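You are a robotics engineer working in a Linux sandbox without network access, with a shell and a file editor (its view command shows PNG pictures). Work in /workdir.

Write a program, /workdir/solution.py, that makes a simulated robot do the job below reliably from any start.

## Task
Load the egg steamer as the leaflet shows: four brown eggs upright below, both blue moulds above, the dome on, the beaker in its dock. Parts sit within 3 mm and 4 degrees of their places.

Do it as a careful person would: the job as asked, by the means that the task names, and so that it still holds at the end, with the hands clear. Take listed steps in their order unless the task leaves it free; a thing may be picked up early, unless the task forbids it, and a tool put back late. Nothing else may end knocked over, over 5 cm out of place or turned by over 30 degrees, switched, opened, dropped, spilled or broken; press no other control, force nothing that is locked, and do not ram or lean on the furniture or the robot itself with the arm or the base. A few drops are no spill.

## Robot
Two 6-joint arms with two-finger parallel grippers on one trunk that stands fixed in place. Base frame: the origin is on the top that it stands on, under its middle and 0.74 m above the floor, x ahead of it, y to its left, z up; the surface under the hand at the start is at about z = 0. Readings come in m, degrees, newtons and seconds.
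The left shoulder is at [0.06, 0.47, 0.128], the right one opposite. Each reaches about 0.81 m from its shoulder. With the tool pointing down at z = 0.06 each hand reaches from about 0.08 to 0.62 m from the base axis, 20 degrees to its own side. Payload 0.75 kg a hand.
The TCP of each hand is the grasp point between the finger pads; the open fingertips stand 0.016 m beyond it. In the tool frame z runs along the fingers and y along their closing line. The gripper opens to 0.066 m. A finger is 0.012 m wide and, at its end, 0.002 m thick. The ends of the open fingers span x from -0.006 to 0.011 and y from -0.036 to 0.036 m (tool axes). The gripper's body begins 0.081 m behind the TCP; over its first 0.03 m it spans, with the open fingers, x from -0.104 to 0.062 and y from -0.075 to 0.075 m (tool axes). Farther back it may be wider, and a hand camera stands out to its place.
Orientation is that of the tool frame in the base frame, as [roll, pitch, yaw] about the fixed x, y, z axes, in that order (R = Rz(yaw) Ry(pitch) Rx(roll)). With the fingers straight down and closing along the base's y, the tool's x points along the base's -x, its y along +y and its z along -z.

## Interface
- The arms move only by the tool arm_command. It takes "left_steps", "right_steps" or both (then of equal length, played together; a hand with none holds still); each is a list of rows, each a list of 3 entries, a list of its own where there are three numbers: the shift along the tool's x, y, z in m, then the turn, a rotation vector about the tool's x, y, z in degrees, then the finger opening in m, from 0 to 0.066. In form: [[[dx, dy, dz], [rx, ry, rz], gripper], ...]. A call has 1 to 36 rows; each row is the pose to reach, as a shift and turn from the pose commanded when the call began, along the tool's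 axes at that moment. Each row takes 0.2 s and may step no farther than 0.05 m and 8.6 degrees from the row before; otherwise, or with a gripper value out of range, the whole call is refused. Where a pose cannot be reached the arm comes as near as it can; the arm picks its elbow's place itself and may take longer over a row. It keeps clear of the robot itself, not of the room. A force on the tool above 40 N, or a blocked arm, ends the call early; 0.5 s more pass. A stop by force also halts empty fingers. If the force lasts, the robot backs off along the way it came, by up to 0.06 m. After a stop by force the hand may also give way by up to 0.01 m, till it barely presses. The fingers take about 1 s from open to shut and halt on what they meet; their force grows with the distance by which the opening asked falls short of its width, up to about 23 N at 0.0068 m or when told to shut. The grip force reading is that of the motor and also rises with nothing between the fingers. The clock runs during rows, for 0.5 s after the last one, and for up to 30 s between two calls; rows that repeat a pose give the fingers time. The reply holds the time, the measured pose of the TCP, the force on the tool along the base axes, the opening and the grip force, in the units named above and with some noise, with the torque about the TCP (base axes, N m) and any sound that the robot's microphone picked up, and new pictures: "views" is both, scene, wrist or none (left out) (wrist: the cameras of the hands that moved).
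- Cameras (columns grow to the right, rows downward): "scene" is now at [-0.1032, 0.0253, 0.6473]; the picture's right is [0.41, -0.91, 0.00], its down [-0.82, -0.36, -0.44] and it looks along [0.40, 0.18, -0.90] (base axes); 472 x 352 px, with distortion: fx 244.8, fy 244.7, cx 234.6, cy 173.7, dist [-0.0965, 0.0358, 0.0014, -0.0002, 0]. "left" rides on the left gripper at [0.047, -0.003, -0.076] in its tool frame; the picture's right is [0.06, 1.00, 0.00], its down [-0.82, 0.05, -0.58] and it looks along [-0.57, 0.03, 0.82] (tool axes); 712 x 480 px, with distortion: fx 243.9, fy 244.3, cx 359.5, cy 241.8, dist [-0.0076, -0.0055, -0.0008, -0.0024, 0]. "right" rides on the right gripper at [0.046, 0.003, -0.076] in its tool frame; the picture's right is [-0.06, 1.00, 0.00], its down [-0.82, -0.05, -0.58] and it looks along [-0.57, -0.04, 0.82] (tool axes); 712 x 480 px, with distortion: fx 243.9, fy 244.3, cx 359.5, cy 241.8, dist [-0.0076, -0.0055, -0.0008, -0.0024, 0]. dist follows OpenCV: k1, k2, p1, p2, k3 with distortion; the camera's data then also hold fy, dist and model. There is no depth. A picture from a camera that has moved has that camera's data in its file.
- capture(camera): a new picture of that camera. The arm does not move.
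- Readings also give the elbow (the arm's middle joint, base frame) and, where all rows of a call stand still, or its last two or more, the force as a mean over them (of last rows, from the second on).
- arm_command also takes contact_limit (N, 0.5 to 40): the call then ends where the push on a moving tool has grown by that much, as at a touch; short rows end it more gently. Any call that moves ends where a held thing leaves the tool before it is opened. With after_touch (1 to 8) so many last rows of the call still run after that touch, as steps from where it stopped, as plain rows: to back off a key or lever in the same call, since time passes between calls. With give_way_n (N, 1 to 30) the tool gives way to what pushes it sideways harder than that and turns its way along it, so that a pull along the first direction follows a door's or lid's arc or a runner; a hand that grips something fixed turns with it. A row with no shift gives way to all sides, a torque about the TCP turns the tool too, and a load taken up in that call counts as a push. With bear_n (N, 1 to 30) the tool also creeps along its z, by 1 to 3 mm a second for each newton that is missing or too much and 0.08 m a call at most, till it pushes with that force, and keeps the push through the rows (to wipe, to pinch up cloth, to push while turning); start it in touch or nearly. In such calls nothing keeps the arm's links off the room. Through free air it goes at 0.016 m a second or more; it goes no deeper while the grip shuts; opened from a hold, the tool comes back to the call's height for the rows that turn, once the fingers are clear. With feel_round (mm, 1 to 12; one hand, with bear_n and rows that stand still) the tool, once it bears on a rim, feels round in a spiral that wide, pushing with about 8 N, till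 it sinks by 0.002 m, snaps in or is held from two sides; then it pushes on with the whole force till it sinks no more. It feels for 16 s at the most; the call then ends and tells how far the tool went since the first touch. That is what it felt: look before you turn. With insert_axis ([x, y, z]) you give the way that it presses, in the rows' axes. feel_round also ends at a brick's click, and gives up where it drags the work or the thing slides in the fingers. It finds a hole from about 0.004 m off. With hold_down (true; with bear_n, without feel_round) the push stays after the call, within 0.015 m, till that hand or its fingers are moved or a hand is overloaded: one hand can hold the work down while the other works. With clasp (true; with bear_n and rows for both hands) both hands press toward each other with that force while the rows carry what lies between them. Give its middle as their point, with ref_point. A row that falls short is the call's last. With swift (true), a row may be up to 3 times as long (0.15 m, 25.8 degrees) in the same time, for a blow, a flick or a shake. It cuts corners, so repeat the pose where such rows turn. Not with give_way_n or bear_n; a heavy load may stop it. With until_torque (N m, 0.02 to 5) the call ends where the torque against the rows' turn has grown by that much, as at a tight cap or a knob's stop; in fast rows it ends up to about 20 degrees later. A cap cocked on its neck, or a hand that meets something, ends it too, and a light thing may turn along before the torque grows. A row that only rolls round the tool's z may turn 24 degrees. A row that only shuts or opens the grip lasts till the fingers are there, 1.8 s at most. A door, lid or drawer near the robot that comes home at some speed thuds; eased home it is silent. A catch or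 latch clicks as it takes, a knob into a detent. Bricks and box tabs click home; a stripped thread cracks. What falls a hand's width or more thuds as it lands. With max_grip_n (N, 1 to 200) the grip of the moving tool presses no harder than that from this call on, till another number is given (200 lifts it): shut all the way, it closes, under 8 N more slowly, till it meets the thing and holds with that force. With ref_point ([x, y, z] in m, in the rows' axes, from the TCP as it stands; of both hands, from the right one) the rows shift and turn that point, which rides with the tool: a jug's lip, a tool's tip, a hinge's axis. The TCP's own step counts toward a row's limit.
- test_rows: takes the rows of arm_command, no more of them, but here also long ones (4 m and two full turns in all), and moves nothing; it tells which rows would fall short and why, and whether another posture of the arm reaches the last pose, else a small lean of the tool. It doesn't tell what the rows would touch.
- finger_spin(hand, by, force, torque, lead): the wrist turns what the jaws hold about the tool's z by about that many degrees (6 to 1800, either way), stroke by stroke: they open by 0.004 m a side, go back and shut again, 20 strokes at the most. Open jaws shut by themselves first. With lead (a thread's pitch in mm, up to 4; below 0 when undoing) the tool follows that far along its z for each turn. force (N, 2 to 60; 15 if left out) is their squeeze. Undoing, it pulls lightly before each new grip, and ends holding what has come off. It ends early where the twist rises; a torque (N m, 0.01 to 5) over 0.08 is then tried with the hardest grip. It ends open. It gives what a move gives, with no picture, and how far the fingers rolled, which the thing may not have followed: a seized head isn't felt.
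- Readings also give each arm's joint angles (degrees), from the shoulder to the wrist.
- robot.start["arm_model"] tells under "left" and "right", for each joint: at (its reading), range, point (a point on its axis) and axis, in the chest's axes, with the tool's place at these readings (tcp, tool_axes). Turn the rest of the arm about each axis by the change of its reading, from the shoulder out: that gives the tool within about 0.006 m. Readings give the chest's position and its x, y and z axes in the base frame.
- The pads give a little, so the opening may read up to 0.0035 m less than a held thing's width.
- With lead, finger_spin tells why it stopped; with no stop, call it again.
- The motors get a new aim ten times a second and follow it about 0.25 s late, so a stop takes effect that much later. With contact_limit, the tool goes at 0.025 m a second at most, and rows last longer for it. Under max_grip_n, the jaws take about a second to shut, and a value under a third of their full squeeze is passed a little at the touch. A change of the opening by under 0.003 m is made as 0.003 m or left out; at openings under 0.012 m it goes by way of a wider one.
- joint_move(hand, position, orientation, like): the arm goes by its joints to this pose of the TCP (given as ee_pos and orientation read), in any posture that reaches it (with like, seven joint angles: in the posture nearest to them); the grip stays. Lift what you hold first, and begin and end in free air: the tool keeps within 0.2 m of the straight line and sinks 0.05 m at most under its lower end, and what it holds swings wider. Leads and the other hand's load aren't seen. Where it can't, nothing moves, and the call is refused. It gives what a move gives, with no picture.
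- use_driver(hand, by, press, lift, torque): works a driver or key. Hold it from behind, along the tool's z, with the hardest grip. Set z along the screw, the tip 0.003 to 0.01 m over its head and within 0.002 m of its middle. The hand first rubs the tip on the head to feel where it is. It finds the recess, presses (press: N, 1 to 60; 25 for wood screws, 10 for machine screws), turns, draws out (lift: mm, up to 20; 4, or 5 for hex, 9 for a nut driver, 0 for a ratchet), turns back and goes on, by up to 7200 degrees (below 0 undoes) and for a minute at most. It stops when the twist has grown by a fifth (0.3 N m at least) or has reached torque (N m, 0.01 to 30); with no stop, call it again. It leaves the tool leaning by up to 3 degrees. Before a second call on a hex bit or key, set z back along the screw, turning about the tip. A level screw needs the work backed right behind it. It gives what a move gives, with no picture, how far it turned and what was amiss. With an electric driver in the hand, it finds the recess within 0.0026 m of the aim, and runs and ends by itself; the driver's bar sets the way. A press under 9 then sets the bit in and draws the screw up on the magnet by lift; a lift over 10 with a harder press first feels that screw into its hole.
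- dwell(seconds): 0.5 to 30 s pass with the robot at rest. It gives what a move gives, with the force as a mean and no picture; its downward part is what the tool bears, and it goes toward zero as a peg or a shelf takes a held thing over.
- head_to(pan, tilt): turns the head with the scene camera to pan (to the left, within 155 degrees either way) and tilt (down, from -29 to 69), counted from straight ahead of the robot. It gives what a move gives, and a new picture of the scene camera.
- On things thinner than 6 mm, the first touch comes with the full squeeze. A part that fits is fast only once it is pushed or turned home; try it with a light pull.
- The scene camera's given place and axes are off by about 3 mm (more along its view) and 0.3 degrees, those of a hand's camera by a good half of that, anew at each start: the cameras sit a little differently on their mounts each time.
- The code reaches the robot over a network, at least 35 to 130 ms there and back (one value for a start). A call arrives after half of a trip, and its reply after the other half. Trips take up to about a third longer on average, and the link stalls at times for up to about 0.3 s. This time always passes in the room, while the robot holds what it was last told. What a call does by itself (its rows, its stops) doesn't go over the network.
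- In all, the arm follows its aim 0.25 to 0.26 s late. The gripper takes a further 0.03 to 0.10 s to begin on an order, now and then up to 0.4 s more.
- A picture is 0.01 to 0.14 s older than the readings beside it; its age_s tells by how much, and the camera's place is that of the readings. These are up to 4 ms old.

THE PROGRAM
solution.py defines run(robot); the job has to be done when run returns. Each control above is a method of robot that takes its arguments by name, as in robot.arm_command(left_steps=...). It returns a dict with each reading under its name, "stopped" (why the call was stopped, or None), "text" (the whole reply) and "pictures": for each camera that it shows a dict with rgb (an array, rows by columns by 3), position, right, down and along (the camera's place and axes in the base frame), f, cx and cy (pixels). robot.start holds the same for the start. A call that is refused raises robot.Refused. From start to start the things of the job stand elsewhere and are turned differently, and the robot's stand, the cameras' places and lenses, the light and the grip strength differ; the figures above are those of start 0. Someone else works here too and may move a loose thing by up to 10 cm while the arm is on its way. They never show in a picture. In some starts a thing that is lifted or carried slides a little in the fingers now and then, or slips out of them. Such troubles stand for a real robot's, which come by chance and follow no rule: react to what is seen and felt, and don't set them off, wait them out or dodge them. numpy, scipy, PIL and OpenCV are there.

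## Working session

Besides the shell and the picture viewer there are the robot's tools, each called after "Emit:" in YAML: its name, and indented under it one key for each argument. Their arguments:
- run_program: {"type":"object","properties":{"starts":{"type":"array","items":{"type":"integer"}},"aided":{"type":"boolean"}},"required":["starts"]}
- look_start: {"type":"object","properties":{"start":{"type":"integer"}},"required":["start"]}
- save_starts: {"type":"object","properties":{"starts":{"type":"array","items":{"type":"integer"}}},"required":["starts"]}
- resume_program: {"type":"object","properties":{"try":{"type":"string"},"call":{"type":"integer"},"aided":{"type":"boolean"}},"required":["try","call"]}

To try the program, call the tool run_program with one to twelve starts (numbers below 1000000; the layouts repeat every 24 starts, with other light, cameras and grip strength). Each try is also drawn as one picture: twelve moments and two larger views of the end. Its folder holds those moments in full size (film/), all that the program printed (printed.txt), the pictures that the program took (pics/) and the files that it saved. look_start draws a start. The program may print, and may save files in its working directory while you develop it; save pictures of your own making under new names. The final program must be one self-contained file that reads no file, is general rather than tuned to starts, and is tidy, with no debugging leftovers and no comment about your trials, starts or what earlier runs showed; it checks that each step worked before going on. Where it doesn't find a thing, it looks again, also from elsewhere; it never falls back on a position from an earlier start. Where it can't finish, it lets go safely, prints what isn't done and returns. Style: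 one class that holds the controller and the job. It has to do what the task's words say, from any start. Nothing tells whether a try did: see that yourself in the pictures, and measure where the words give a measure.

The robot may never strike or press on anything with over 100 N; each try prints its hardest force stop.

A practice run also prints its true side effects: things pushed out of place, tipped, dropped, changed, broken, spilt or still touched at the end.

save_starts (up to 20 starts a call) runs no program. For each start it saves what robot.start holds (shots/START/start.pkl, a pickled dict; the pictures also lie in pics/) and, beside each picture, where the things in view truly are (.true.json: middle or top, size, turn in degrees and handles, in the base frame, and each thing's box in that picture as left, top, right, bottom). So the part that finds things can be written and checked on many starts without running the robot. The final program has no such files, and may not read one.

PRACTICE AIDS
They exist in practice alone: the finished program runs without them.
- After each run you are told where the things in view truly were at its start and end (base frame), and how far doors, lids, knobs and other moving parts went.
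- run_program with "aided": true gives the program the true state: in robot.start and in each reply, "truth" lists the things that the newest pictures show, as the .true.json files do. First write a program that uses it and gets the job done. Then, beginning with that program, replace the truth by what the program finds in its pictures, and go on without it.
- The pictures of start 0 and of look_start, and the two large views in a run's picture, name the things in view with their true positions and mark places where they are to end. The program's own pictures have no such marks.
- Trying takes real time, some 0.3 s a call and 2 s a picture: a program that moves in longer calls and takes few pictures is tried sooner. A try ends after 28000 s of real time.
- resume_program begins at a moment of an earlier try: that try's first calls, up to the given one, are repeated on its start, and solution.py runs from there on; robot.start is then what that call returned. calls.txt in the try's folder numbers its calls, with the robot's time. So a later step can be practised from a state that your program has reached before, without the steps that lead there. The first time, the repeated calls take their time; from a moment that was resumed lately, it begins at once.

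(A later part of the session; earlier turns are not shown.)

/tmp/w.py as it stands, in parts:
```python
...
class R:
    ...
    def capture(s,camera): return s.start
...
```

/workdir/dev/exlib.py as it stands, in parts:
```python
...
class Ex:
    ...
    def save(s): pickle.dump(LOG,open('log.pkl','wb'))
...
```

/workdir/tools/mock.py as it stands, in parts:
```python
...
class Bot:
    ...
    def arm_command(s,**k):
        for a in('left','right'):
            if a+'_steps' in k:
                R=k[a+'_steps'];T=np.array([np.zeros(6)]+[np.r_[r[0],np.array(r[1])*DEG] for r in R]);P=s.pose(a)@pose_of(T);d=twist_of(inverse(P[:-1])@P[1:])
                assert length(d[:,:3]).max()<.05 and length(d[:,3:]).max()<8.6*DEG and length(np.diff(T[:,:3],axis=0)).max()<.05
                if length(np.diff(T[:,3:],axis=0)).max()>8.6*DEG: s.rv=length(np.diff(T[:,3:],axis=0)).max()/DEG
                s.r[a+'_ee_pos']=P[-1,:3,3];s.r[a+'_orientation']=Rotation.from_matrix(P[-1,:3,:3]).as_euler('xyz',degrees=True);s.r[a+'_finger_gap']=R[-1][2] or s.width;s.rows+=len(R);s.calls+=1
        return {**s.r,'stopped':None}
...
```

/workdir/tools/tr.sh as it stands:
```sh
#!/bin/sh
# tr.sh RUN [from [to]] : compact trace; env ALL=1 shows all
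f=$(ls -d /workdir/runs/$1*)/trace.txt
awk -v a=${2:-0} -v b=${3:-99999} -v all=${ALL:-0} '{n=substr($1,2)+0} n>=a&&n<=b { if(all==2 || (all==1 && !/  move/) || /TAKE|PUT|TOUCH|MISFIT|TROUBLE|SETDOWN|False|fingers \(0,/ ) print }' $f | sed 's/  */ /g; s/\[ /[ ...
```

Emit:
run_program:
  starts: [3,4,6,7,9,10,11,12]
  aided: true

```text
start 3: the program ran to its end; ended at 570 s after 389 calls; force stops 0; side effects: none; picture: runs/021_start3/film.png
truly, at the start (base frame, m): egg steamer base middle [0.39, 0.128, 0.031], turned -94.0 degrees; water pan middle [0.253, 0.328, 0.01], turned -91.0 degrees; egg rack middle [0.413, 0.327, 0.025], turned -97.0 degrees; brown egg middle [0.159, 0.103, 0.028], turned -129.0 degrees; brown egg middle [0.125, -0.093, 0.028], turned -163.0 degrees; brown egg middle [0.106, -0.008, 0.028], turned 42.0 degrees; brown egg middle [0.212, -0.177, 0.028], turned 129.0 degrees; upper tier middle [0.415, -0.08, 0.045], turned -87.0 degrees; blue egg bite mould middle [0.218, 0.209, 0.015], turned -5.0 degrees; blue egg bite mould middle [0.233, 0.111, 0.015], turned -96.0 degrees; steamer dome middle [0.426, 0.514, 0.034], turned -19.0 degrees; water beaker middle [0.132, 0.292, 0.03], turned 97.0 degrees; wooden egg holder middle [0.265, -0.055, 0.01], turned -90.0 degrees; waffle iron top middle [0.344, -0.24, 0.012], turned -90.0 degrees; leaflet middle [0.612, 0.106, 0.133], turned -90.0 degrees; lower waffle plate middle [0.305, -0.405, 0.006], turned -90.0 degrees
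truly, at the end (base frame, m): egg steamer base middle [0.39, 0.128, 0.031], turned -94.0 degrees; egg rack middle [0.39, 0.151, 0.075], turned -94.0 degrees; brown egg middle [0.363, 0.187, 0.066], turned -94.0 degrees; brown egg middle [0.358, 0.119, 0.067], turned -123.0 degrees; upper tier middle [0.391, 0.151, 0.099], turned -95.0 degrees; blue egg bite mould middle [0.387, 0.115, 0.125], turned -3.0 degrees; blue egg bite mould middle [0.393, 0.186, 0.125], turned -115.0 degrees; steamer dome middle [0.391, 0.15, 0.144], turned -94.0 degrees; water beaker middle [0.384, 0.047, 0.038], turned 31.0 degrees; clamp knob middle [0.21, -0.5, 0.011], turned -90.0 degrees; pin cap middle [0.205, -0.44, 0.009], turned -90.0 degrees; lower waffle plate middle [0.305, -0.405, 0.006], turned -90.0 degrees; lamp cap middle [0.205, -0.38, 0.008], turned -90.0 degrees; waffle iron base middle [0.382, -0.59, 0.045], turned -90.0 degrees; upper waffle plate middle [0.44, -0.405, 0.023], turned -90.0 degrees; waffle iron top middle [0.344, -0.24, 0.012], turned -90.0 degrees
Trouble: the egg doesn't sit well
Trouble: the left arm was stopped: stopped in row 4 (left hand): the held thing left the tool; the commanded pose is now the measured one
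Trouble: the egg doesn't sit well
Trouble: the tier doesn't sit well
The steamer is loaded.
cpu 80.19443857399999 calls 390 pictures 142

start 4: the program ran to its end; ended at 509 s after 364 calls; force stops 0; side effects: none; picture: runs/021_start4/film.png
truly, at the start (base frame, m): egg steamer base middle [0.371, 0.125, 0.031], turned -89.0 degrees; water pan middle [0.11, 0.278, 0.01], turned 151.0 degrees; egg rack middle [0.418, 0.312, 0.025], turned -179.0 degrees; brown egg middle [0.116, 0.151, 0.028], turned -32.0 degrees; brown egg middle [0.122, 0.06, 0.028], turned -37.0 degrees; brown egg middle [0.25, 0.263, 0.028], turned 13.0 degrees; brown egg middle [0.309, -0.091, 0.031], turned -86.0 degrees; upper tier middle [0.43, -0.07, 0.045], turned -90.0 degrees; blue egg bite mould middle [0.247, 0.347, 0.015], turned 84.0 degrees; blue egg bite mould middle [0.198, 0.121, 0.015], turned -69.0 degrees; steamer dome middle [0.279, 0.513, 0.034], turned -99.0 degrees; water beaker middle [0.143, -0.103, 0.03], turned 2.0 degrees; wooden egg holder middle [0.273, -0.06, 0.01], turned -86.0 degrees; waffle iron top middle [0.344, -0.24, 0.012], turned -90.0 degrees; leaflet middle [0.606, 0.183, 0.133], turned -90.0 degrees; lower waffle plate middle [0.305, -0.405, 0.006], turned -90.0 degrees
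truly, at the end (base frame, m): egg steamer base middle [0.371, 0.125, 0.031], turned -89.0 degrees; egg rack middle [0.371, 0.147, 0.075], turned 91.0 degrees; brown egg middle [0.341, 0.181, 0.067], turned 14.0 degrees; brown egg middle [0.342, 0.113, 0.067], turned -32.0 degrees; upper tier middle [0.372, 0.148, 0.099], turned -89.0 degrees; blue egg bite mould middle [0.373, 0.112, 0.125], turned 62.0 degrees; blue egg bite mould middle [0.371, 0.184, 0.125], turned -36.0 degrees; steamer dome middle [0.371, 0.148, 0.144], turned -89.0 degrees; water beaker middle [0.372, 0.045, 0.038], turned 2.0 degrees; clamp knob middle [0.21, -0.5, 0.011], turned -90.0 degrees; pin cap middle [0.205, -0.44, 0.009], turned -90.0 degrees; lower waffle plate middle [0.305, -0.405, 0.006], turned -90.0 degrees; lamp cap middle [0.205, -0.38, 0.008], turned -90.0 degrees; waffle iron base middle [0.382, -0.59, 0.045], turned -90.0 degrees; upper waffle plate middle [0.44, -0.405, 0.023], turned -90.0 degrees; waffle iron top middle [0.344, -0.24, 0.012], turned -90.0 degrees
Trouble: the tier doesn't go in
Trouble: the mould doesn't sit well
The steamer is loaded.
cpu 70.62112002 calls 365 pictures 128

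start 6: the program ran to its end; ended at 502 s after 334 calls; force stops 0; side effects: none; picture: runs/021_start6/film.png
truly, at the start (base frame, m): egg steamer base middle [0.355, 0.152, 0.031], turned -90.0 degrees; water pan middle [0.192, 0.33, 0.01], turned -84.0 degrees; egg rack middle [0.404, 0.348, 0.025], turned -87.0 degrees; brown egg middle [0.046, -0.098, 0.028], turned 109.0 degrees; brown egg middle [0.286, -0.007, 0.031], turned -94.0 degrees; brown egg middle [0.118, -0.018, 0.028], turned 14.0 degrees; brown egg middle [0.281, -0.075, 0.031], turned -94.0 degrees; upper tier middle [0.433, -0.086, 0.045], turned -92.0 degrees; blue egg bite mould middle [0.138, 0.182, 0.015], turned 46.0 degrees; blue egg bite mould middle [0.221, 0.152, 0.015], turned -162.0 degrees; steamer dome middle [0.35, 0.506, 0.034], turned 89.0 degrees; water beaker middle [0.238, 0.073, 0.03], turned 81.0 degrees; wooden egg holder middle [0.25, -0.038, 0.01], turned -94.0 degrees; waffle iron top middle [0.344, -0.24, 0.012], turned -90.0 degrees; leaflet middle [0.616, 0.145, 0.133], turned -91.0 degrees; lamp cap middle [0.205, -0.38, 0.008], turned -90.0 degrees
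truly, at the end (base frame, m): egg steamer base middle [0.355, 0.152, 0.031], turned -90.0 degrees; water pan middle [0.355, 0.173, 0.038], turned -90.0 degrees; egg rack middle [0.357, 0.174, 0.075], turned -90.0 degrees; brown egg middle [0.327, 0.208, 0.067], turned -80.0 degrees; brown egg middle [0.386, 0.14, 0.067], turned 60.0 degrees; brown egg middle [0.326, 0.141, 0.067], turned -86.0 degrees; upper tier middle [0.356, 0.174, 0.099], turned -91.0 degrees; blue egg bite mould middle [0.355, 0.138, 0.125], turned 68.0 degrees; blue egg bite mould middle [0.357, 0.21, 0.125], turned 173.0 degrees; steamer dome middle [0.357, 0.173, 0.144], turned 89.0 degrees; water beaker middle [0.355, 0.072, 0.038], turned 34.0 degrees; clamp knob middle [0.21, -0.5, 0.011], turned -90.0 degrees; pin cap middle [0.205, -0.44, 0.009], turned -90.0 degrees; lower waffle plate middle [0.305, -0.405, 0.006], turned -90.0 degrees; lamp cap middle [0.205, -0.38, 0.008], turned -90.0 degrees; waffle iron base middle [0.382, -0.59, 0.045], turned -90.0 degrees
Trouble: the base isn't where it was
Trouble: no clear way for the left hand
Trouble: the beaker doesn't sit well
The steamer is loaded.
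cpu 78.60515187700001 calls 335 pictures 125

start 7: the program ran to its end; ended at 260 s after 167 calls; force stops 0; side effects: none; picture: runs/021_start7/film.png
truly, at the start (base frame, m): egg steamer base middle [0.335, 0.249, 0.031], turned -93.0 degrees; water pan middle [0.265, 0.435, 0.01], turned -90.0 degrees; egg rack middle [0.415, 0.448, 0.025], turned -89.0 degrees; brown egg middle [0.246, 0.062, 0.031], turned -85.0 degrees; brown egg middle [0.314, 0.069, 0.031], turned -85.0 degrees; brown egg middle [0.252, -0.006, 0.031], turned -85.0 degrees; brown egg middle [0.057, 0.111, 0.028], turned 175.0 degrees; upper tier middle [0.43, 0.03, 0.045], turned -90.0 degrees; blue egg bite mould middle [0.204, 0.319, 0.015], turned 125.0 degrees; blue egg bite mould middle [0.189, 0.167, 0.015], turned -2.0 degrees; steamer dome middle [0.31, 0.609, 0.034], turned -9.0 degrees; water beaker middle [0.129, 0.238, 0.03], turned -91.0 degrees; waffle iron base middle [0.382, -0.49, 0.045], turned -90.0 degrees; leaflet middle [0.619, -0.46, 0.133], turned -90.0 degrees; upper waffle plate middle [0.44, -0.305, 0.023], turned -90.0 degrees; lower waffle plate middle [0.305, -0.305, 0.006], turned -90.0 degrees
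truly, at the end (base frame, m): egg steamer base middle [0.335, 0.249, 0.031], turned -93.0 degrees; water pan middle [0.336, 0.273, 0.038], turned -92.0 degrees; egg rack middle [0.336, 0.273, 0.075], turned -93.0 degrees; brown egg middle [0.368, 0.305, 0.067], turned -12.0 degrees; brown egg middle [0.364, 0.237, 0.067], turned -82.0 degrees; brown egg middle [0.304, 0.24, 0.066], turned -50.0 degrees; brown egg middle [0.308, 0.308, 0.066], turned -138.0 degrees; upper tier middle [0.43, 0.03, 0.045], turned -90.0 degrees; blue egg bite mould middle [0.204, 0.319, 0.015], turned 125.0 degrees; blue egg bite mould middle [0.189, 0.167, 0.015], turned -2.0 degrees; steamer dome middle [0.31, 0.609, 0.034], turned -9.0 degrees; water beaker middle [0.129, 0.238, 0.03], turned -91.0 degrees; clamp knob middle [0.21, -0.4, 0.011], turned -90.0 degrees; waffle iron base middle [0.382, -0.49, 0.045], turned -90.0 degrees; pin cap middle [0.205, -0.34, 0.009], turned -90.0 degrees; drip tray middle [0.267, -0.64, 0.01], turned -90.0 degrees
Trouble: the pan isn't where it was
Trouble: the egg doesn't sit well
Trouble: there is no way to bring the egg to its place
Trouble: there is no way to bring the egg to its place
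Trouble: there is no way to bring the egg to its place
Trouble: there is no way to bring the egg to its place
Trouble: there is no way to bring the egg to its place
Trouble: there is no way to bring the egg to its place
Trouble: there is no way to bring the egg to its place
Trouble: there is no way to bring the egg to its place
Trouble: there is no way to bring the egg to its place
Trouble: there is no way to bring the egg to its place
Trouble: there is no way to bring the egg to its place
Not done: egg, tier, mould, dome, beaker.
cpu 49.282839782 calls 168 pictures 70

start 9: the program ran to its end; ended at 520 s after 339 calls; force stops 0; side effects: none; picture: runs/021_start9/film.png
truly, at the start (base frame, m): egg steamer base middle [0.389, 0.19, 0.031], turned -84.0 degrees; water pan middle [0.264, 0.383, 0.01], turned -92.0 degrees; egg rack middle [0.422, 0.414, 0.025], turned -94.0 degrees; brown egg middle [0.129, 0.123, 0.028], turned 7.0 degrees; brown egg middle [0.079, 0.056, 0.028], turned -110.0 degrees; brown egg middle [0.223, -0.044, 0.031], turned -80.0 degrees; brown egg middle [0.14, -0.122, 0.028], turned 5.0 degrees; upper tier middle [0.415, -0.011, 0.045], turned -88.0 degrees; blue egg bite mould middle [0.105, 0.261, 0.015], turned -93.0 degrees; blue egg bite mould middle [0.233, 0.24, 0.015], turned -130.0 degrees; steamer dome middle [0.249, 0.55, 0.034], turned 154.0 degrees; water beaker middle [0.245, 0.112, 0.03], turned 52.0 degrees; waffle iron base middle [0.382, -0.54, 0.045], turned -90.0 degrees; upper waffle plate middle [0.44, -0.355, 0.023], turned -90.0 degrees; lower waffle plate middle [0.305, -0.355, 0.006], turned -90.0 degrees; leaflet middle [0.619, -0.51, 0.133], turned -90.0 degrees
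truly, at the end (base frame, m): egg steamer base middle [0.389, 0.19, 0.031], turned -84.0 degrees; egg rack middle [0.387, 0.213, 0.075], turned -84.0 degrees; brown egg middle [0.42, 0.183, 0.066], turned 28.0 degrees; brown egg middle [0.354, 0.244, 0.066], turned -129.0 degrees; brown egg middle [0.361, 0.176, 0.066], turned -41.0 degrees; upper tier middle [0.388, 0.212, 0.099], turned -84.0 degrees; blue egg bite mould middle [0.391, 0.175, 0.125], turned -64.0 degrees; blue egg bite mould middle [0.385, 0.248, 0.125], turned -128.0 degrees; steamer dome middle [0.388, 0.211, 0.144], turned 96.0 degrees; water beaker middle [0.398, 0.11, 0.038], turned 0.0 degrees; clamp knob middle [0.21, -0.45, 0.011], turned -90.0 degrees; pin cap middle [0.205, -0.39, 0.009], turned -90.0 degrees; waffle iron base middle [0.382, -0.54, 0.045], turned -90.0 degrees; lower waffle plate middle [0.305, -0.355, 0.006], turned -90.0 degrees; lamp cap middle [0.205, -0.33, 0.008], turned -90.0 degrees; drip tray middle [0.267, -0.69, 0.01], turned -90.0 degrees
Trouble: the base isn't where it was
Trouble: the rack isn't where it was
Trouble: the egg doesn't sit well
Trouble: the egg doesn't sit well
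Trouble: the dome isn't where it was
Trouble: the beaker doesn't sit well
The steamer is loaded.
cpu 80.977550663 calls 340 pictures 129

start 10: the program ran to its end; ended at 873 s after 476 calls; force stops 0; side effects: none; picture: runs/021_start10/film.png
truly, at the start (base frame, m): egg steamer base middle [0.368, 0.238, 0.031], turned -96.0 degrees; water pan middle [0.265, 0.435, 0.01], turned -90.0 degrees; egg rack middle [0.42, 0.44, 0.025], turned -90.0 degrees; brown egg middle [0.221, 0.262, 0.028], turned -22.0 degrees; brown egg middle [0.115, 0.207, 0.028], turned 154.0 degrees; brown egg middle [0.231, 0.011, 0.031], turned -90.0 degrees; brown egg middle [0.299, 0.011, 0.031], turned -90.0 degrees; upper tier middle [0.415, 0.024, 0.045], turned -98.0 degrees; blue egg bite mould middle [0.135, 0.126, 0.015], turned 63.0 degrees; blue egg bite mould middle [0.112, -0.021, 0.015], turned -37.0 degrees; steamer dome middle [0.299, 0.615, 0.034], turned 43.0 degrees; water beaker middle [0.16, 0.382, 0.03], turned 92.0 degrees; waffle iron base middle [0.382, -0.49, 0.045], turned -90.0 degrees; leaflet middle [0.619, -0.46, 0.133], turned -90.0 degrees; upper waffle plate middle [0.44, -0.305, 0.023], turned -90.0 degrees; lower waffle plate middle [0.305, -0.305, 0.006], turned -90.0 degrees
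truly, at the end (base frame, m): egg steamer base middle [0.368, 0.238, 0.031], turned -96.0 degrees; water pan middle [0.371, 0.261, 0.038], turned -95.0 degrees; egg rack middle [0.371, 0.26, 0.075], turned -96.0 degrees; brown egg middle [0.338, 0.229, 0.066], turned -6.0 degrees; brown egg middle [0.398, 0.224, 0.066], turned -163.0 degrees; brown egg middle [0.345, 0.297, 0.066], turned -51.0 degrees; brown egg middle [0.299, 0.012, 0.031], turned -90.0 degrees; upper tier middle [0.415, 0.024, 0.045], turned -98.0 degrees; blue egg bite mould middle [0.135, 0.126, 0.015], turned 63.0 degrees; blue egg bite mould middle [0.112, -0.021, 0.015], turned -37.0 degrees; steamer dome middle [0.299, 0.615, 0.034], turned 43.0 degrees; water beaker middle [0.16, 0.382, 0.03], turned 92.0 degrees; clamp knob middle [0.21, -0.4, 0.011], turned -90.0 degrees; waffle iron base middle [0.382, -0.49, 0.045], turned -90.0 degrees; pin cap middle [0.205, -0.34, 0.009], turned -90.0 degrees; drip tray middle [0.267, -0.64, 0.01], turned -90.0 degrees
Trouble: no egg is found
Trouble: no egg is found
Trouble: no egg is found
Trouble: no egg is found
Trouble: no egg is found
Trouble: no egg is found
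Trouble: no egg is found
Trouble: no egg is found
Trouble: no egg is found
Trouble: no egg is found
Trouble: no egg is found
Trouble: no egg is found
Not done: egg, tier, mould, dome, beaker.
cpu 170.634067067 calls 477 pictures 218

start 11: the program ran to its end; ended at 438 s after 288 calls; force stops 0; side effects: none; picture: runs/021_start11/film.png
truly, at the start (base frame, m): egg steamer base middle [0.391, 0.229, 0.031], turned -86.0 degrees; water pan middle [0.272, 0.435, 0.01], turned -93.0 degrees; egg rack middle [0.42, 0.44, 0.025], turned -90.0 degrees; brown egg middle [0.243, 0.252, 0.028], turned 115.0 degrees; brown egg middle [0.116, 0.073, 0.028], turned 52.0 degrees; brown egg middle [0.243, -0.01, 0.031], turned -87.0 degrees; brown egg middle [0.203, -0.104, 0.028], turned 5.0 degrees; upper tier middle [0.43, 0.03, 0.045], turned -90.0 degrees; blue egg bite mould middle [0.124, 0.356, 0.015], turned 118.0 degrees; blue egg bite mould middle [0.138, 0.253, 0.015], turned -44.0 degrees; steamer dome middle [0.335, 0.616, 0.034], turned -146.0 degrees; water beaker middle [0.223, 0.174, 0.03], turned -23.0 degrees; waffle iron base middle [0.382, -0.49, 0.045], turned -90.0 degrees; leaflet middle [0.619, -0.46, 0.133], turned -90.0 degrees; upper waffle plate middle [0.44, -0.305, 0.023], turned -90.0 degrees; lower waffle plate middle [0.305, -0.305, 0.006], turned -90.0 degrees
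truly, at the end (base frame, m): egg steamer base middle [0.391, 0.229, 0.031], turned -86.0 degrees; water pan middle [0.39, 0.253, 0.038], turned -86.0 degrees; egg rack middle [0.388, 0.252, 0.075], turned -86.0 degrees; brown egg middle [0.42, 0.22, 0.067], turned 127.0 degrees; brown egg middle [0.356, 0.284, 0.066], turned 94.0 degrees; brown egg middle [0.36, 0.216, 0.066], turned -41.0 degrees; upper tier middle [0.39, 0.252, 0.099], turned -86.0 degrees; blue egg bite mould middle [0.387, 0.287, 0.125], turned 102.0 degrees; blue egg bite mould middle [0.392, 0.217, 0.125], turned -17.0 degrees; steamer dome middle [0.39, 0.251, 0.144], turned 94.0 degrees; water beaker middle [0.396, 0.149, 0.038], turned -62.0 degrees; clamp knob middle [0.21, -0.4, 0.011], turned -90.0 degrees; waffle iron base middle [0.382, -0.49, 0.045], turned -90.0 degrees; pin cap middle [0.205, -0.34, 0.009], turned -90.0 degrees; drip tray middle [0.267, -0.64, 0.01], turned -90.0 degrees; lower waffle plate middle [0.305, -0.305, 0.006], turned -90.0 degrees
Trouble: the egg doesn't sit well
The steamer is loaded.
cpu 57.99739108 calls 289 pictures 104

start 12: the program ran to its end; ended at 531 s after 392 calls; force stops 0; side effects: none; picture: runs/021_start12/film.png
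truly, at the start (base frame, m): egg steamer base middle [0.386, 0.129, 0.031], turned -85.0 degrees; water pan middle [0.27, 0.346, 0.01], turned 76.0 degrees; egg rack middle [0.42, 0.34, 0.025], turned -90.0 degrees; brown egg middle [0.165, 0.004, 0.028], turned -9.0 degrees; brown egg middle [0.062, -0.088, 0.028], turned -62.0 degrees; brown egg middle [0.165, 0.212, 0.028], turned 49.0 degrees; brown egg middle [0.305, -0.116, 0.031], turned -89.0 degrees; upper tier middle [0.432, -0.072, 0.045], turned -89.0 degrees; blue egg bite mould middle [0.167, 0.127, 0.015], turned -10.0 degrees; blue egg bite mould middle [0.068, 0.243, 0.015], turned 102.0 degrees; steamer dome middle [0.399, 0.523, 0.034], turned 4.0 degrees; water beaker middle [0.257, 0.213, 0.03], turned 24.0 degrees; wooden egg holder middle [0.27, -0.083, 0.01], turned -89.0 degrees; waffle iron top middle [0.344, -0.24, 0.012], turned -90.0 degrees; leaflet middle [0.614, 0.189, 0.133], turned -91.0 degrees; lamp cap middle [0.205, -0.38, 0.008], turned -90.0 degrees
truly, at the end (base frame, m): egg steamer base middle [0.386, 0.13, 0.031], turned -85.0 degrees; egg rack middle [0.384, 0.153, 0.075], turned -85.0 degrees; brown egg middle [0.411, 0.19, 0.066], turned 28.0 degrees; brown egg middle [0.351, 0.184, 0.067], turned -12.0 degrees; brown egg middle [0.357, 0.118, 0.067], turned -62.0 degrees; upper tier middle [0.383, 0.153, 0.099], turned -85.0 degrees; blue egg bite mould middle [0.38, 0.189, 0.125], turned 11.0 degrees; blue egg bite mould middle [0.386, 0.118, 0.125], turned 149.0 degrees; steamer dome middle [0.383, 0.153, 0.144], turned -86.0 degrees; water beaker middle [0.393, 0.05, 0.038], turned 29.0 degrees; clamp knob middle [0.21, -0.5, 0.011], turned -90.0 degrees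; pin cap middle [0.205, -0.44, 0.009], turned -90.0 degrees; lamp cap middle [0.205, -0.38, 0.008], turned -90.0 degrees; lower waffle plate middle [0.305, -0.405, 0.006], turned -90.0 degrees; waffle iron base middle [0.382, -0.59, 0.045], turned -90.0 degrees; upper waffle plate middle [0.44, -0.405, 0.023], turned -90.0 degrees
Trouble: the egg doesn't sit well
Trouble: the tier doesn't go in
The steamer is loaded.
cpu 75.16050987199999 calls 393 pictures 141
```

```bash
cd /workdir; ls runs/021_start7 runs/021_start7/film | head -40 | tr '\n' ' '; echo; C=150 tools/tr.sh 021_start7 135 157; echo; grep -m12 "search . egg" runs/021_start10/trace.txt | cut -c1-110
```

```text
runs/021_start7: calls.txt film film.png log.pkl pics printed.txt solution.py trace.txt  runs/021_start7/film: 00_0s.png 01_24s.png 02_53s.png 03_70s.png 04_93s.png 05_113s.png 06_156s.png 07_194s.png 08_230s.png 09_247s.png 10_252s.png 11_260s.png 
[137 t216] TAKE left egg [244.6 60.4 3.] joints [-65.7 25. 91.4 -0. 63.6 9.1] lean 0
[139 t221] fingers (0, 13) gap 0.0416 11.8
[141 t222] PUT left egg 2 0.0 effort 0.49 joints [-28.6 5.6 113.2 -0.3 61.2 -25.1]
[148 t234] TOUCH -1.7
[149 t234] MISFIT egg* [1.1 1.7 0.4 0.] [-0.5 -1.1 -1.7 -0.2 0.3] | true [365. 305. 75.] tilt 3 est-true [2.6 -2.6 -0.5]
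[155 t245] MISFIT egg [3.1 7.6 2.2 0.] [-1. -3.4 -7.5 -0.5 2.1] | true [368. 305. 67.] tilt 3 est-true [1.4 -2.3 2.]
[155 t245] TROUBLE the egg doesn't sit well
[156 t245] TROUBLE there is no way to bring the egg to its place
[157 t245] TROUBLE there is no way to bring the egg to its place

[4 t6] search S egg True [219.5 264.6   0. ] 0 [0.95, 0.94, 0.39]
[4 t6] search S egg True [112.4 209.3   0. ] 0 [0.94, 0.65, 0.39]
[4 t6] search S egg True [230.   11.2   3. ] 0 [0.65, 0.39, 0.1]
[4 t6] search S egg False [9000. 9000.    0.] 0 [0.39, 0.1]
[5 t6] search S egg False [9000. 9000.    0.] 0 [0.39, 0.09]
[7 t21] search l egg False [9000. 9000.    0.] 0 []
[9 t24] search l egg False [9000. 9000.    0.] 0 [0.32, 0.1, 0.02]
[11 t28] search l egg False [9000. 9000.    0.] 0 [0.15, 0.04, -0.0]
[13 t33] search l egg False [9000. 9000.    0.] 0 []
[15 t37] search l egg False [9000. 9000.    0.] 0 []
[18 t43] search r egg False [9000. 9000.    0.] 0 [0.42, 0.42]
[20 t47] search r egg False [9000. 9000.    0.] 0 [-0.06]
```

```bash
cd /workdir; ALL=1 C=160 tools/tr.sh 021_start7 128 157 | grep -v "see S"; python3 - <<'E'
from PIL import Image
import glob
f=sorted(glob.glob('/workdir/runs/021_start10/pics/*'))
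print([x.split('/')[-1] for x in f if x.endswith('png')][:14])
a=Image.open([x for x in f if x.endswith('scene.png')][1]).crop((200,90,400,250)).resize((600,480),Image.LANCZOS)
b=Image.open([x for x in f if x.endswith('right.png')][1])
m=Image.new('RGB',(1312,480)); m.paste(a,(0,0)); m.paste(b,(600,0)); m.save('/workdir/v/a.png')
E
```

```text
[130 t202] see l base True n139 m0.91 s4 [0.7 0.3 -0.5 0.1 -0.2 -0.] 
[130 t202] see l rack True n86 m0.85 s7 [0.6 0.3 -0.6 -0.1 0.1 0.1] | true [336. 273. 75.] tilt 0 est-true [1.3 -3.8 0.6]
[130 t202] see l egg True n40 m0.97 s1 [-0.9 -0.8 -1.2 -1.3 2.3 -0.] | true [364. 237. 67.] tilt 1 est-true [1.4 -3.4 -0.7]
[132 t207] see l base True n205 m0.80 s3 [0.6 -0.1 -0.5 -0.1 -0. 0.] 
[132 t207] see l rack True n104 m0.61 s2 [0.1 0.1 0.1 0.2 0.3 0.2] | true [336. 273. 75.] tilt 0 est-true [1.3 -3.8 0.7]
[132 t207] see l egg True n40 m0.93 s1 [0. 1.1 -1.5 1. 0.1 -0.1] | true [364. 237. 67.] tilt 1 est-true [1.2 -3.2 -0.4]
[132 t207] MISFIT egg [0.3 0.1 2.4 0.] [-0.5 1. 0.1 1.9 1.6] | true [364. 237. 67.] tilt 1 est-true [1.2 -3.2 -0.4]
[133 t207] CHOOSE egg left 0.77 cpu 0.2
[135 t215] see l base True n26 m0.96 s0 [0. 0.2 0.1 0.1 -0.1 0.] 
[135 t215] see l egg True n40 m0.77 s4 [-1. 0.4 -0.8 -0.7 0.3 1.] | true [245. 64. 31.] tilt 0 est-true [-0.2 -3.7 -0.]
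[137 t216] see l base True n27 m0.97 s1 [0.6 -0.1 0.2 0.1 -0.2 -0.] 
[137 t216] see l egg True n40 m0.73 s3 [-1. 0.1 -1.1 1.2 1.4 -0.2] | true [245. 64. 31.] tilt 0 est-true [-0.4 -3.6 -0.]
[137 t216] TAKE left egg [244.6 60.4 3.] joints [-65.7 25. 91.4 -0. 63.6 9.1] lean 0
[139 t221] fingers (0, 13) gap 0.0416 11.8
[141 t222] see l base True n26 m0.93 s0 [0.2 0. 0.2 0.2 -0.2 0.] 
[141 t222] see l egg* True n23 m0.65 s1 [-0.1 0.7 -0. 1.8 1.5 0.1] | true [245. 64. 60.] tilt 0 est-true [-0.5 -2.8 0.3]
[141 t222] PUT left egg 2 0.0 effort 0.49 joints [-28.6 5.6 113.2 -0.3 61.2 -25.1]
[143 t228] see l base True n102 m0.93 s1 [0.3 0.2 -0.2 -0. 0. 0.1] 
[143 t228] see l rack True n79 m0.56 s14 n81 m0.69 s0 [1.1 0.3 -0.6 0.2 0.2 -0.2] | true [336. 273. 75.] tilt 0 est-true [1.3 -2.7 0.1]
[145 t230] see l base True n69 m0.86 s1 [0.4 0.6 0.2 0.1 -0. 0.] 
[145 t230] see l rack True n20 m0.84 s24 n25 m0.93 s4 [-0.6 2.3 12.7 -0.2 2.9 0.4] | true [336. 273. 75.] tilt 0 est-true [-1. -1.7 12.6]
[145 t230] see l egg* True n24 m0.94 s0 [-0.1 0.2 -0.2 0.6 0.3 -0.1] | true [366. 305. 90.] tilt 0 est-true [2. -3.1 -1.1]
[148 t234] TOUCH -1.7
[149 t234] see l base None n17 m0.89 s0 [-0.1 0.1 0. -0. 0. -0.] 
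[149 t234] see l rack True n20 m0.89 s5 [0.4 -0.1 -0.7 -0.3 -0.7 0.2] | true [336. 273. 75.] tilt 0 est-true [-1. -1.7 12.2]
[149 t234] see l egg* True n25 m0.90 s0 [0.5 -0.5 0.2 -0.9 -0.9 0.] | true [365. 305. 75.] tilt 3 est-true [2.6 -2.6 -0.5]
[149 t234] MISFIT egg* [1.1 1.7 0.4 0.] [-0.5 -1.1 -1.7 -0.2 0.3] | true [365. 305. 75.] tilt 3 est-true [2.6 -2.6 -0.5]
[150 t236] fingers (0.04933333333333334,) gap 0.0495 0.0
[153 t240] see l base True n87 m0.92 s0 [-0.1 -0.3 -0.2 -0. -0. -0.1] 
[153 t240] see l rack True n43 m0.51 s11 [-0.2 0.6 1.4 0. 0.8 0.1] | true [336. 273. 75.] tilt 0 est-true [-1.4 -1.5 12.6]
[153 t240] see l egg True n40 m0.98 s8 [-0.4 -2.4 -7.5 -0.6 2.5 -0.] | true [368. 305. 67.] tilt 3 est-true [1.2 -2.5 3.7]
[155 t245] see l base True n113 m0.73 s1 [0.4 0. -0.5 -0.1 -0.1 -0.1] 
[155 t245] see l rack True n61 m0.57 s5 [0.4 -0.1 0.3 -0.2 -0.1 -0.5] | true [336. 273. 75.] tilt 0 est-true [-1.5 -1.4 12.7]
[155 t245] see l egg True n40 m0.97 s5 [-1.4 -1.2 -4.9 -1.7 2.8 0.] | true [368. 305. 67.] tilt 3 est-true [1.4 -2.3 2.]
[155 t245] MISFIT egg [3.1 7.6 2.2 0.] [-1. -3.4 -7.5 -0.5 2.1] | true [368. 305. 67.] tilt 3 est-true [1.4 -2.3 2.]
[155 t245] TROUBLE the egg doesn't sit well
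[156 t245] TROUBLE there is no way to bring the egg to its place
[157 t245] TROUBLE there is no way to bring the egg to its place
['000_left.png', '000_right.png', '000_scene.png', '005_scene.png', '006_scene.png', '008_left.png', '011_left.png', '013_left.png', '016_left.png', '018_left.png', '022_right.png', '025_right.png', '027_right.png', '030_right.png']
```

View /workdir/v/a.png

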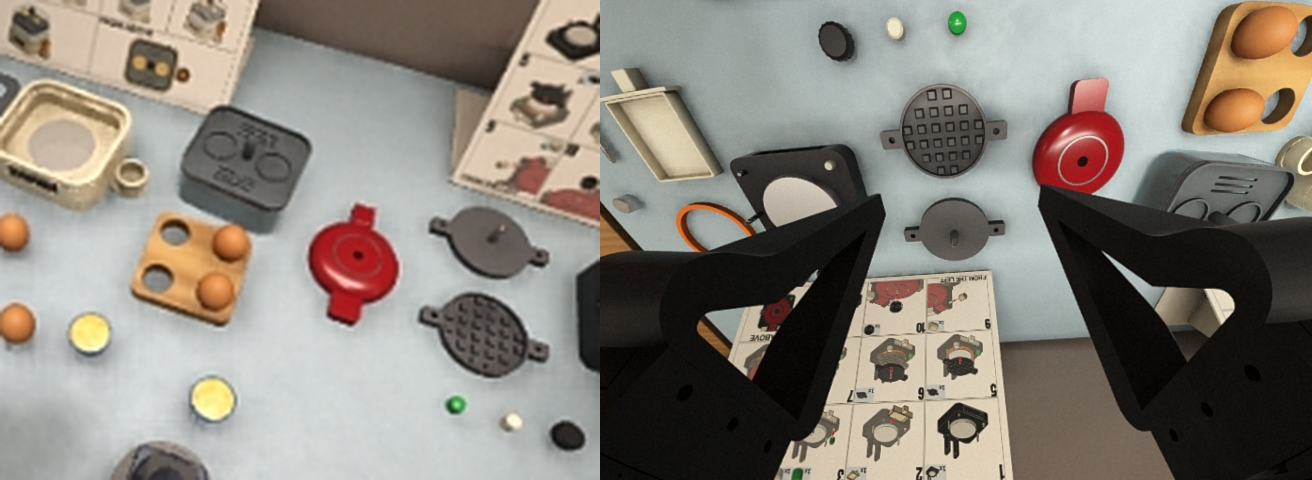

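```bash
cd /workdir; for s in 3 4 6 9 12; do echo == $s; grep -n TROUBLE runs/021_start$s/trace.txt | cut -d: -f2 | cut -c1-70; done; echo; grep -E "MISFIT tier|TOUCH|TAKE left tier|PUT left tier" runs/021_start4/trace.txt | awk '/TAKE left tier/{f=1} f' | head -48 | sed 's/  */ /g; s/\[ /[/g; s/ \]/]/g' | cut -c1-150
```

```text
== 3
[112 t172] TROUBLE the egg doesn't sit well
[143 t217] TROUBLE the left arm was stopped
[209 t326] TROUBLE the egg doesn't sit well
[272 t408] TROUBLE the tier doesn't sit well
== 4
[206 t292] TROUBLE the tier doesn't go in
[288 t397] TROUBLE the mould doesn't sit well
== 6
[42 t78] TROUBLE the base isn't where it was
[118 t193] TROUBLE no clear way for the left hand
[301 t437] TROUBLE the beaker doesn't sit well
== 9
[41 t73] TROUBLE the base isn't where it was
[55 t94] TROUBLE the rack isn't where it was
[81 t136] TROUBLE the egg doesn't sit well
[176 t282] TROUBLE the egg doesn't sit well
[265 t408] TROUBLE the dome isn't where it was
[313 t475] TROUBLE the beaker doesn't sit well
== 12
[126 t197] TROUBLE the egg doesn't sit well
[237 t333] TROUBLE the tier doesn't go in

[155 t241] TAKE left tier [433.8 -68.9 0.] joints [-57.2 46.4 50.6 7.6 53.8 -15.3] lean 30
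[161 t247] PUT left tier 0 0.0 effort 0.0 joints [-45.9 2.2 110.9 1.2 36.8 -2.3]
[168 t260] TOUCH 7.2
[169 t260] MISFIT tier* [1. 5. 0.4 0.2] [-0.3 -1.2 5. -0.4 -0.1] | true [373. 147. 105.] tilt 1 est-true [1.8 2.3 -1.1]
[175 t266] TOUCH 7.8
[176 t266] MISFIT tier* [1.8 5.6 0.1 0.1] [-1.7 -0.7 5.6 0.1 0.1] | true [373. 146. 106.] tilt 0 est-true [1.6 2. -1.6]
[182 t273] TOUCH 7.5
[183 t273] MISFIT tier* [2.8 5.3 0.4 0.2] [1.4 -2.8 5.3 -0.4 -0.1] | true [375. 149. 105.] tilt 1 est-true [1.4 2. -0.9]
[189 t279] TOUCH 7.1
[190 t279] MISFIT tier* [2.4 4.9 0.6 0.] [-2.8 0.4 4.9 0.1 0.6] | true [372. 145. 105.] tilt 1 est-true [1.6 2.2 -1.2]
[197 t286] TOUCH 7.8
[198 t286] MISFIT tier* [4.8 5.4 0.2 0.1] [-3.8 -3.2 5.4 -0.1 0.2] | true [376. 144. 106.] tilt 0 est-true [1. 2. -1.7]
[203 t291] TOUCH 6.5
[204 t291] MISFIT tier* [0.7 4.4 0.8 0.2] [0.6 -0. 4.4 -0.8 -0.2] | true [372. 148. 104.] tilt 1 est-true [1.3 2.1 -0.7]
[216 t305] TOUCH 19.3
[223 t313] TAKE left tier [435.2 -70.4 0.] joints [-55.7 46.5 50.5 2.1 53.1 -4.2] lean 30
[227 t318] PUT left tier 0 0.0 effort 0.09 joints [-45.8 2.3 111. 1.1 36.8 -2.1]
[234 t331] TOUCH 7.4
[235 t331] MISFIT tier* [1.6 5.6 0.4 0.] [-0.3 -1.9 5.6 -0.4 0.] | true [374. 148. 105.] tilt 1 est-true [1.5 1.3 -0.5]
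[240 t336] TOUCH 1.3
[241 t336] MISFIT tier* [0.1 1. 0.3 0.] [0.1 0.1 -1. 0.2 -0.1] | true [372. 148. 99.] tilt 0 est-true [1.9 1.6 -1.1]
[245 t341] MISFIT tier [0.1 1.3 0.3 0.1] [-0.2 -0.2 -1.3 -0.3 0.2] | true [372. 148. 99.] tilt 0 est-true [1.9 1.7 -1.4]
[262 t366] TOUCH 1.1
[283 t392] TOUCH 1.4
[304 t416] TOUCH 0.7
[327 t446] TOUCH 3.2
[358 t498] TOUCH 1.6
```

```bash
cd /workdir; sed -n '166,171p' runs/021_start4/calls.txt | cut -c1-150; cat > solution.py <<'E'
import numpy as np
from scipy.spatial.transform import Rotation
def run(robot):
    r=robot.start
    R=Rotation.from_euler('xyz',r['left_orientation'],degrees=True).as_matrix()
    print(r['t'],r['left_ee_pos'],r['left_force'])
    r=robot.arm_command(left_steps=[[[0,0,0],[0,0,0],0.0]]*3,views='none',max_grip_n=200,bear_n=4,feel_round=5,insert_axis=(-R[2]).tolist())
    print(r['t'],r['left_ee_pos'],r['left_orientation'],r['left_force'],r['stopped']); print(r['text'][-500:])
    r=robot.capture(camera='left')
    print([(t['name'],t['centre'],t['tilt'],t['yaw']) for t in r['truth'] if 'tier' in t['name'] or 'steamer base' in t['name']])
E
```

```text
166 258.0 s arm_command
167 259.2 s arm_command
168 260.4 s arm_command
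169 260.4 s capture
170 261.8 s arm_command
171 261.8 s capture
```

Emit:
resume_program:
  try: "021_start4"
  call: 168
  aided: true

```text
start 4: the program ran to its end; ended at 269 s after 2 calls; force stops 0; side effects: es tier is still touched; picture: runs/022_start4/film.png
truly, at the start (base frame, m): egg steamer base middle [0.371, 0.125, 0.031], turned -89.0 degrees; water pan middle [0.11, 0.278, 0.01], turned 151.0 degrees; egg rack middle [0.418, 0.312, 0.025], turned -179.0 degrees; brown egg middle [0.116, 0.151, 0.028], turned -32.0 degrees; brown egg middle [0.122, 0.06, 0.028], turned -37.0 degrees; brown egg middle [0.25, 0.263, 0.028], turned 13.0 degrees; brown egg middle [0.309, -0.091, 0.031], turned -86.0 degrees; upper tier middle [0.43, -0.07, 0.045], turned -90.0 degrees; blue egg bite mould middle [0.247, 0.347, 0.015], turned 84.0 degrees; blue egg bite mould middle [0.198, 0.121, 0.015], turned -69.0 degrees; steamer dome middle [0.279, 0.513, 0.034], turned -99.0 degrees; water beaker middle [0.143, -0.103, 0.03], turned 2.0 degrees; wooden egg holder middle [0.273, -0.06, 0.01], turned -86.0 degrees; waffle iron top middle [0.344, -0.24, 0.012], turned -90.0 degrees; leaflet middle [0.606, 0.183, 0.133], turned -90.0 degrees; lower waffle plate middle [0.305, -0.405, 0.006], turned -90.0 degrees
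truly, at the end (base frame, m): egg steamer base middle [0.371, 0.125, 0.031], turned -89.0 degrees; egg rack middle [0.371, 0.147, 0.075], turned 91.0 degrees; brown egg middle [0.341, 0.181, 0.067], turned 14.0 degrees; brown egg middle [0.342, 0.113, 0.067], turned -32.0 degrees; upper tier middle [0.372, 0.149, 0.099], turned -89.0 degrees; blue egg bite mould middle [0.247, 0.347, 0.015], turned 84.0 degrees; blue egg bite mould middle [0.198, 0.121, 0.015], turned -69.0 degrees; steamer dome middle [0.279, 0.513, 0.034], turned -99.0 degrees; water beaker middle [0.143, -0.103, 0.03], turned 2.0 degrees; leaflet middle [0.606, 0.183, 0.133], turned -90.0 degrees; clamp knob middle [0.21, -0.5, 0.011], turned -90.0 degrees; wooden egg holder middle [0.272, -0.059, 0.01], turned -86.0 degrees; pin cap middle [0.205, -0.44, 0.009], turned -90.0 degrees; lower waffle plate middle [0.305, -0.405, 0.006], turned -90.0 degrees; lamp cap middle [0.205, -0.38, 0.008], turned -90.0 degrees; waffle iron base middle [0.382, -0.59, 0.045], turned -90.0 degrees
260.4 [0.3726, 0.1524, 0.1408] [-6.8, 6.1, 12.7]
269.3 [0.372, 0.1539, 0.1343] [-177.0, 29.4, 138.6] [-0.6, 0.5, 1.0] stopped in row 3 (left hand): it sank and bears again, or is held from two sides; the commanded pose is now the measured one
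rce: 0.2
right_joint angles: [0.8, -31.5, 0.0, 110.8, 0.1, 100.7, 0.8]
right_elbow: [-0.046, -0.4709, 0.415]
left joints allow a turn about the tool's z of: [170.0, -170.0]
the left tool went since the first touch: [-0.0008, 0.0015, -0.0067]
chest position: [0.0001, 0.0002, 0.1279]
chest axes: [[1.0, 0.0, 0.0], [0.0, 1.0, 0.0], [0.0, 0.0, 1.0]]
head pan, tilt: [17.1, 54.7]
stopped in row 3 (left hand): it sank and bears again, or is held from two sides; the commanded pose is now the measured one
[('egg steamer base', [0.371, 0.125, 0.031], 0, -89.0), ('upper tier', [0.372, 0.149, 0.099], 0, -89.0)]
```

```bash
cd /workdir; t(){ echo "== $1"; ALL=${4:-0} C=150 tools/tr.sh 021_start$1 $2 $3 | grep -v -E "see S|search"; }; t 3 255 272; t 4 283 288; t 6 288 301; t 9 300 313; t 6 40 42 1; t 9 39 41 1; t 9 53 55 1; t 9 263 265 1; t 6 112 118 2 | grep -v "see"
```

```text
== 3
[259 t395] TOUCH 6.0
[260 t395] MISFIT tier* [2. 4. 0.4 0.3] [-1.9 -0.2 4. 0.4 -0.1] | true [388. 149. 106.] tilt 0 est-true [0.5 2.6 -3.1]
[267 t403] TOUCH 4.2
[268 t403] MISFIT tier* [2.7 2.6 1.4 0.3] [-1.4 -2.2 2.6 0.6 1.3] | true [391. 150. 104.] tilt 2 est-true [-0.2 3. -2.5]
[272 t408] MISFIT tier [2.4 1.3 2.8 0.1] [1.9 1.6 1.4 -1. -2.6] | true [391. 151. 103.] tilt 3 est-true [-0.4 2.6 -2.8]
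[272 t408] TROUBLE the tier doesn't sit well
== 4
[283 t392] TOUCH 1.4
[284 t392] MISFIT mould* [0.6 0.8 0.3 0.] [0.5 -0.2 -0.8 0.2 0.2] | true [372. 184. 125.] tilt 1 est-true [2.8 1.2 -0.9]
[288 t397] MISFIT mould [0.9 2.9 0.6 0.] [-0.3 -1. -2.9 -0.4 0.5] | true [372. 184. 125.] tilt 0 est-true [3.1 1. -3.1]
[288 t397] TROUBLE the mould doesn't sit well
== 6
[289 t421] PUT left beaker 0 0.012 effort 0.63 joints [-60. 40.6 58.6 15.7 93.5 51.5]
[296 t432] TOUCH 0.0
[297 t432] MISFIT beaker* [1.1 0.3 0.5 0.] [-0.8 1.2 0.3 0.5 0.2] | true [355. 71. 45.] tilt 0 est-true [0.3 0.9 2.6]
[301 t437] MISFIT beaker [1.7 4.5 0.2 0.] [-1.3 1.2 -4.5 -0.1 0.2] | true [355. 71. 38.] tilt 0 est-true [1.4 0.9 -4.7]
[301 t437] TROUBLE the beaker doesn't sit well
== 9
[300 t458] PUT left beaker 0 0.012 effort 0.63 joints [-53. 40.3 59.3 15.7 92.2 51.9]
[308 t470] TOUCH -1.6
[309 t470] MISFIT beaker* [0.5 1. 0.8 0.] [-0.2 0.8 -1. 0.6 0.6] | true [398. 109. 44.] tilt 1 est-true [5. 1. 2.5]
[313 t475] MISFIT beaker [1.7 4.1 0.4 0.] [-1.2 1.1 -4.1 -0.4 0.1] | true [398. 110. 38.] tilt 0 est-true [5.6 0.9 -4.1]
[313 t475] TROUBLE the beaker doesn't sit well
== 6
[40 t75] see l base True n21 m0.43 s2 [-0.5 0.4 0.4 0.1 -0.5 0.] 
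[40 t75] see l rack* True n124 m0.76 s2 [1. 0.3 1. 0.2 0.3 0.2] | true [403. 349. 54.] tilt 0 est-true [-4.4 3. 1.2]
[40 t75] PUT left rack 0 0.0 effort 0.01 joints [-45.3 14.9 95.8 0.5 69.4 -15.7]
[42 t78] see l rack* True n124 m0.65 s1 [0.2 -0. 0.1 -0. 0.2 0.] | true [407. 274. 115.] tilt 0 est-true [-3.5 2.3 0.2]
[42 t78] see l base False n169 m0.58 s4 n169 m0.58 s3 [-0.3 0.9 1.1 -0.3 -0.4 0.1] 
[42 t78] TROUBLE the base isn't where it was
== 9
[39 t70] see l base None n13 m0.67 s4 [-1. 0.3 1.4 -0.2 -0.5 0.1] 
[39 t70] see l rack* True n126 m0.76 s0 [-0.1 0.4 0.3 -0.3 0. -0.1] | true [421. 414. 54.] tilt 0 est-true [1.7 2.1 0.8]
[39 t70] PUT left rack 0 0.0 effort 0.01 joints [-37.7 15.5 94.6 -0. 70. -14.2]
[41 t73] see l rack* True n126 m0.68 s0 [0.1 -0.1 -0.1 0.2 0. 0.] | true [437. 309. 115.] tilt 0 est-true [3.4 2.1 0.2]
[41 t73] see l base False n158 m0.57 s2 n158 m0.58 s1 [0.6 -0.1 -1.1 -0.2 -0.1 0.1] 
[41 t73] TROUBLE the base isn't where it was
== 9
[55 t94] see l base True n190 m0.81 s2 [0.5 0. -0.7 -0.1 0. 0.] 
[55 t94] see l rack False n197 m0.60 s0 n197 m0.60 s0 [-0.6 -0.1 0.5 0.3 0.1 -0.3] | true [388. 212. 75.] tilt 0 est-true [3.5 2.5 -0.3]
[55 t94] TROUBLE the rack isn't where it was
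== 9
[263 t403] CHOOSE dome left 0.0 cpu 0.2
[265 t408] see l dome False n184 m0.59 s14 n184 m0.60 s3 [-0.4 3.8 1. 0.5 -0.2 0.1] | true [249. 550. 34.] tilt 0 est-true [0.9 3.4 -0.5]
[265 t408] TROUBLE the dome isn't where it was
== 6
[112 t186] move l [45.9 -98.2 79.] miss [-1.2 -0.3 0.1] [0.1 -0.1 -0.4] F [-0.3, 13.1, -1.6]
[113 t186] TAKE left egg [46.1 -99.7 -0.] joints [-91.4 51.3 44.5 0. 84.2 -1.7] lean 0
[114 t189] move l [46.1 -99.7 39.] miss [0.2 0.5 -3.5] [0.3 -0. 0.] F [0.3, -3.7, 1.0]
[115 t190] move l [46.1 -99.7 39.] miss [-0. -0.4 1.1] [-0.3 0. -0.1] F [-0.1, -7.9, -1.7]
[116 t192] fingers (0, 13) gap 0.0414 12.6
[117 t193] move l [45.9 -101. 73.4] miss [-0.5 0.1 0.5] [-0.2 0. -0.] F [-0.7, -1.5, -3.4]
[118 t193] PUT left egg 2 0.0 effort 0.16 joints [-38.9 16.4 96.7 0.3 66.5 -38.8]
[118 t193] TROUBLE no clear way for the left hand
```

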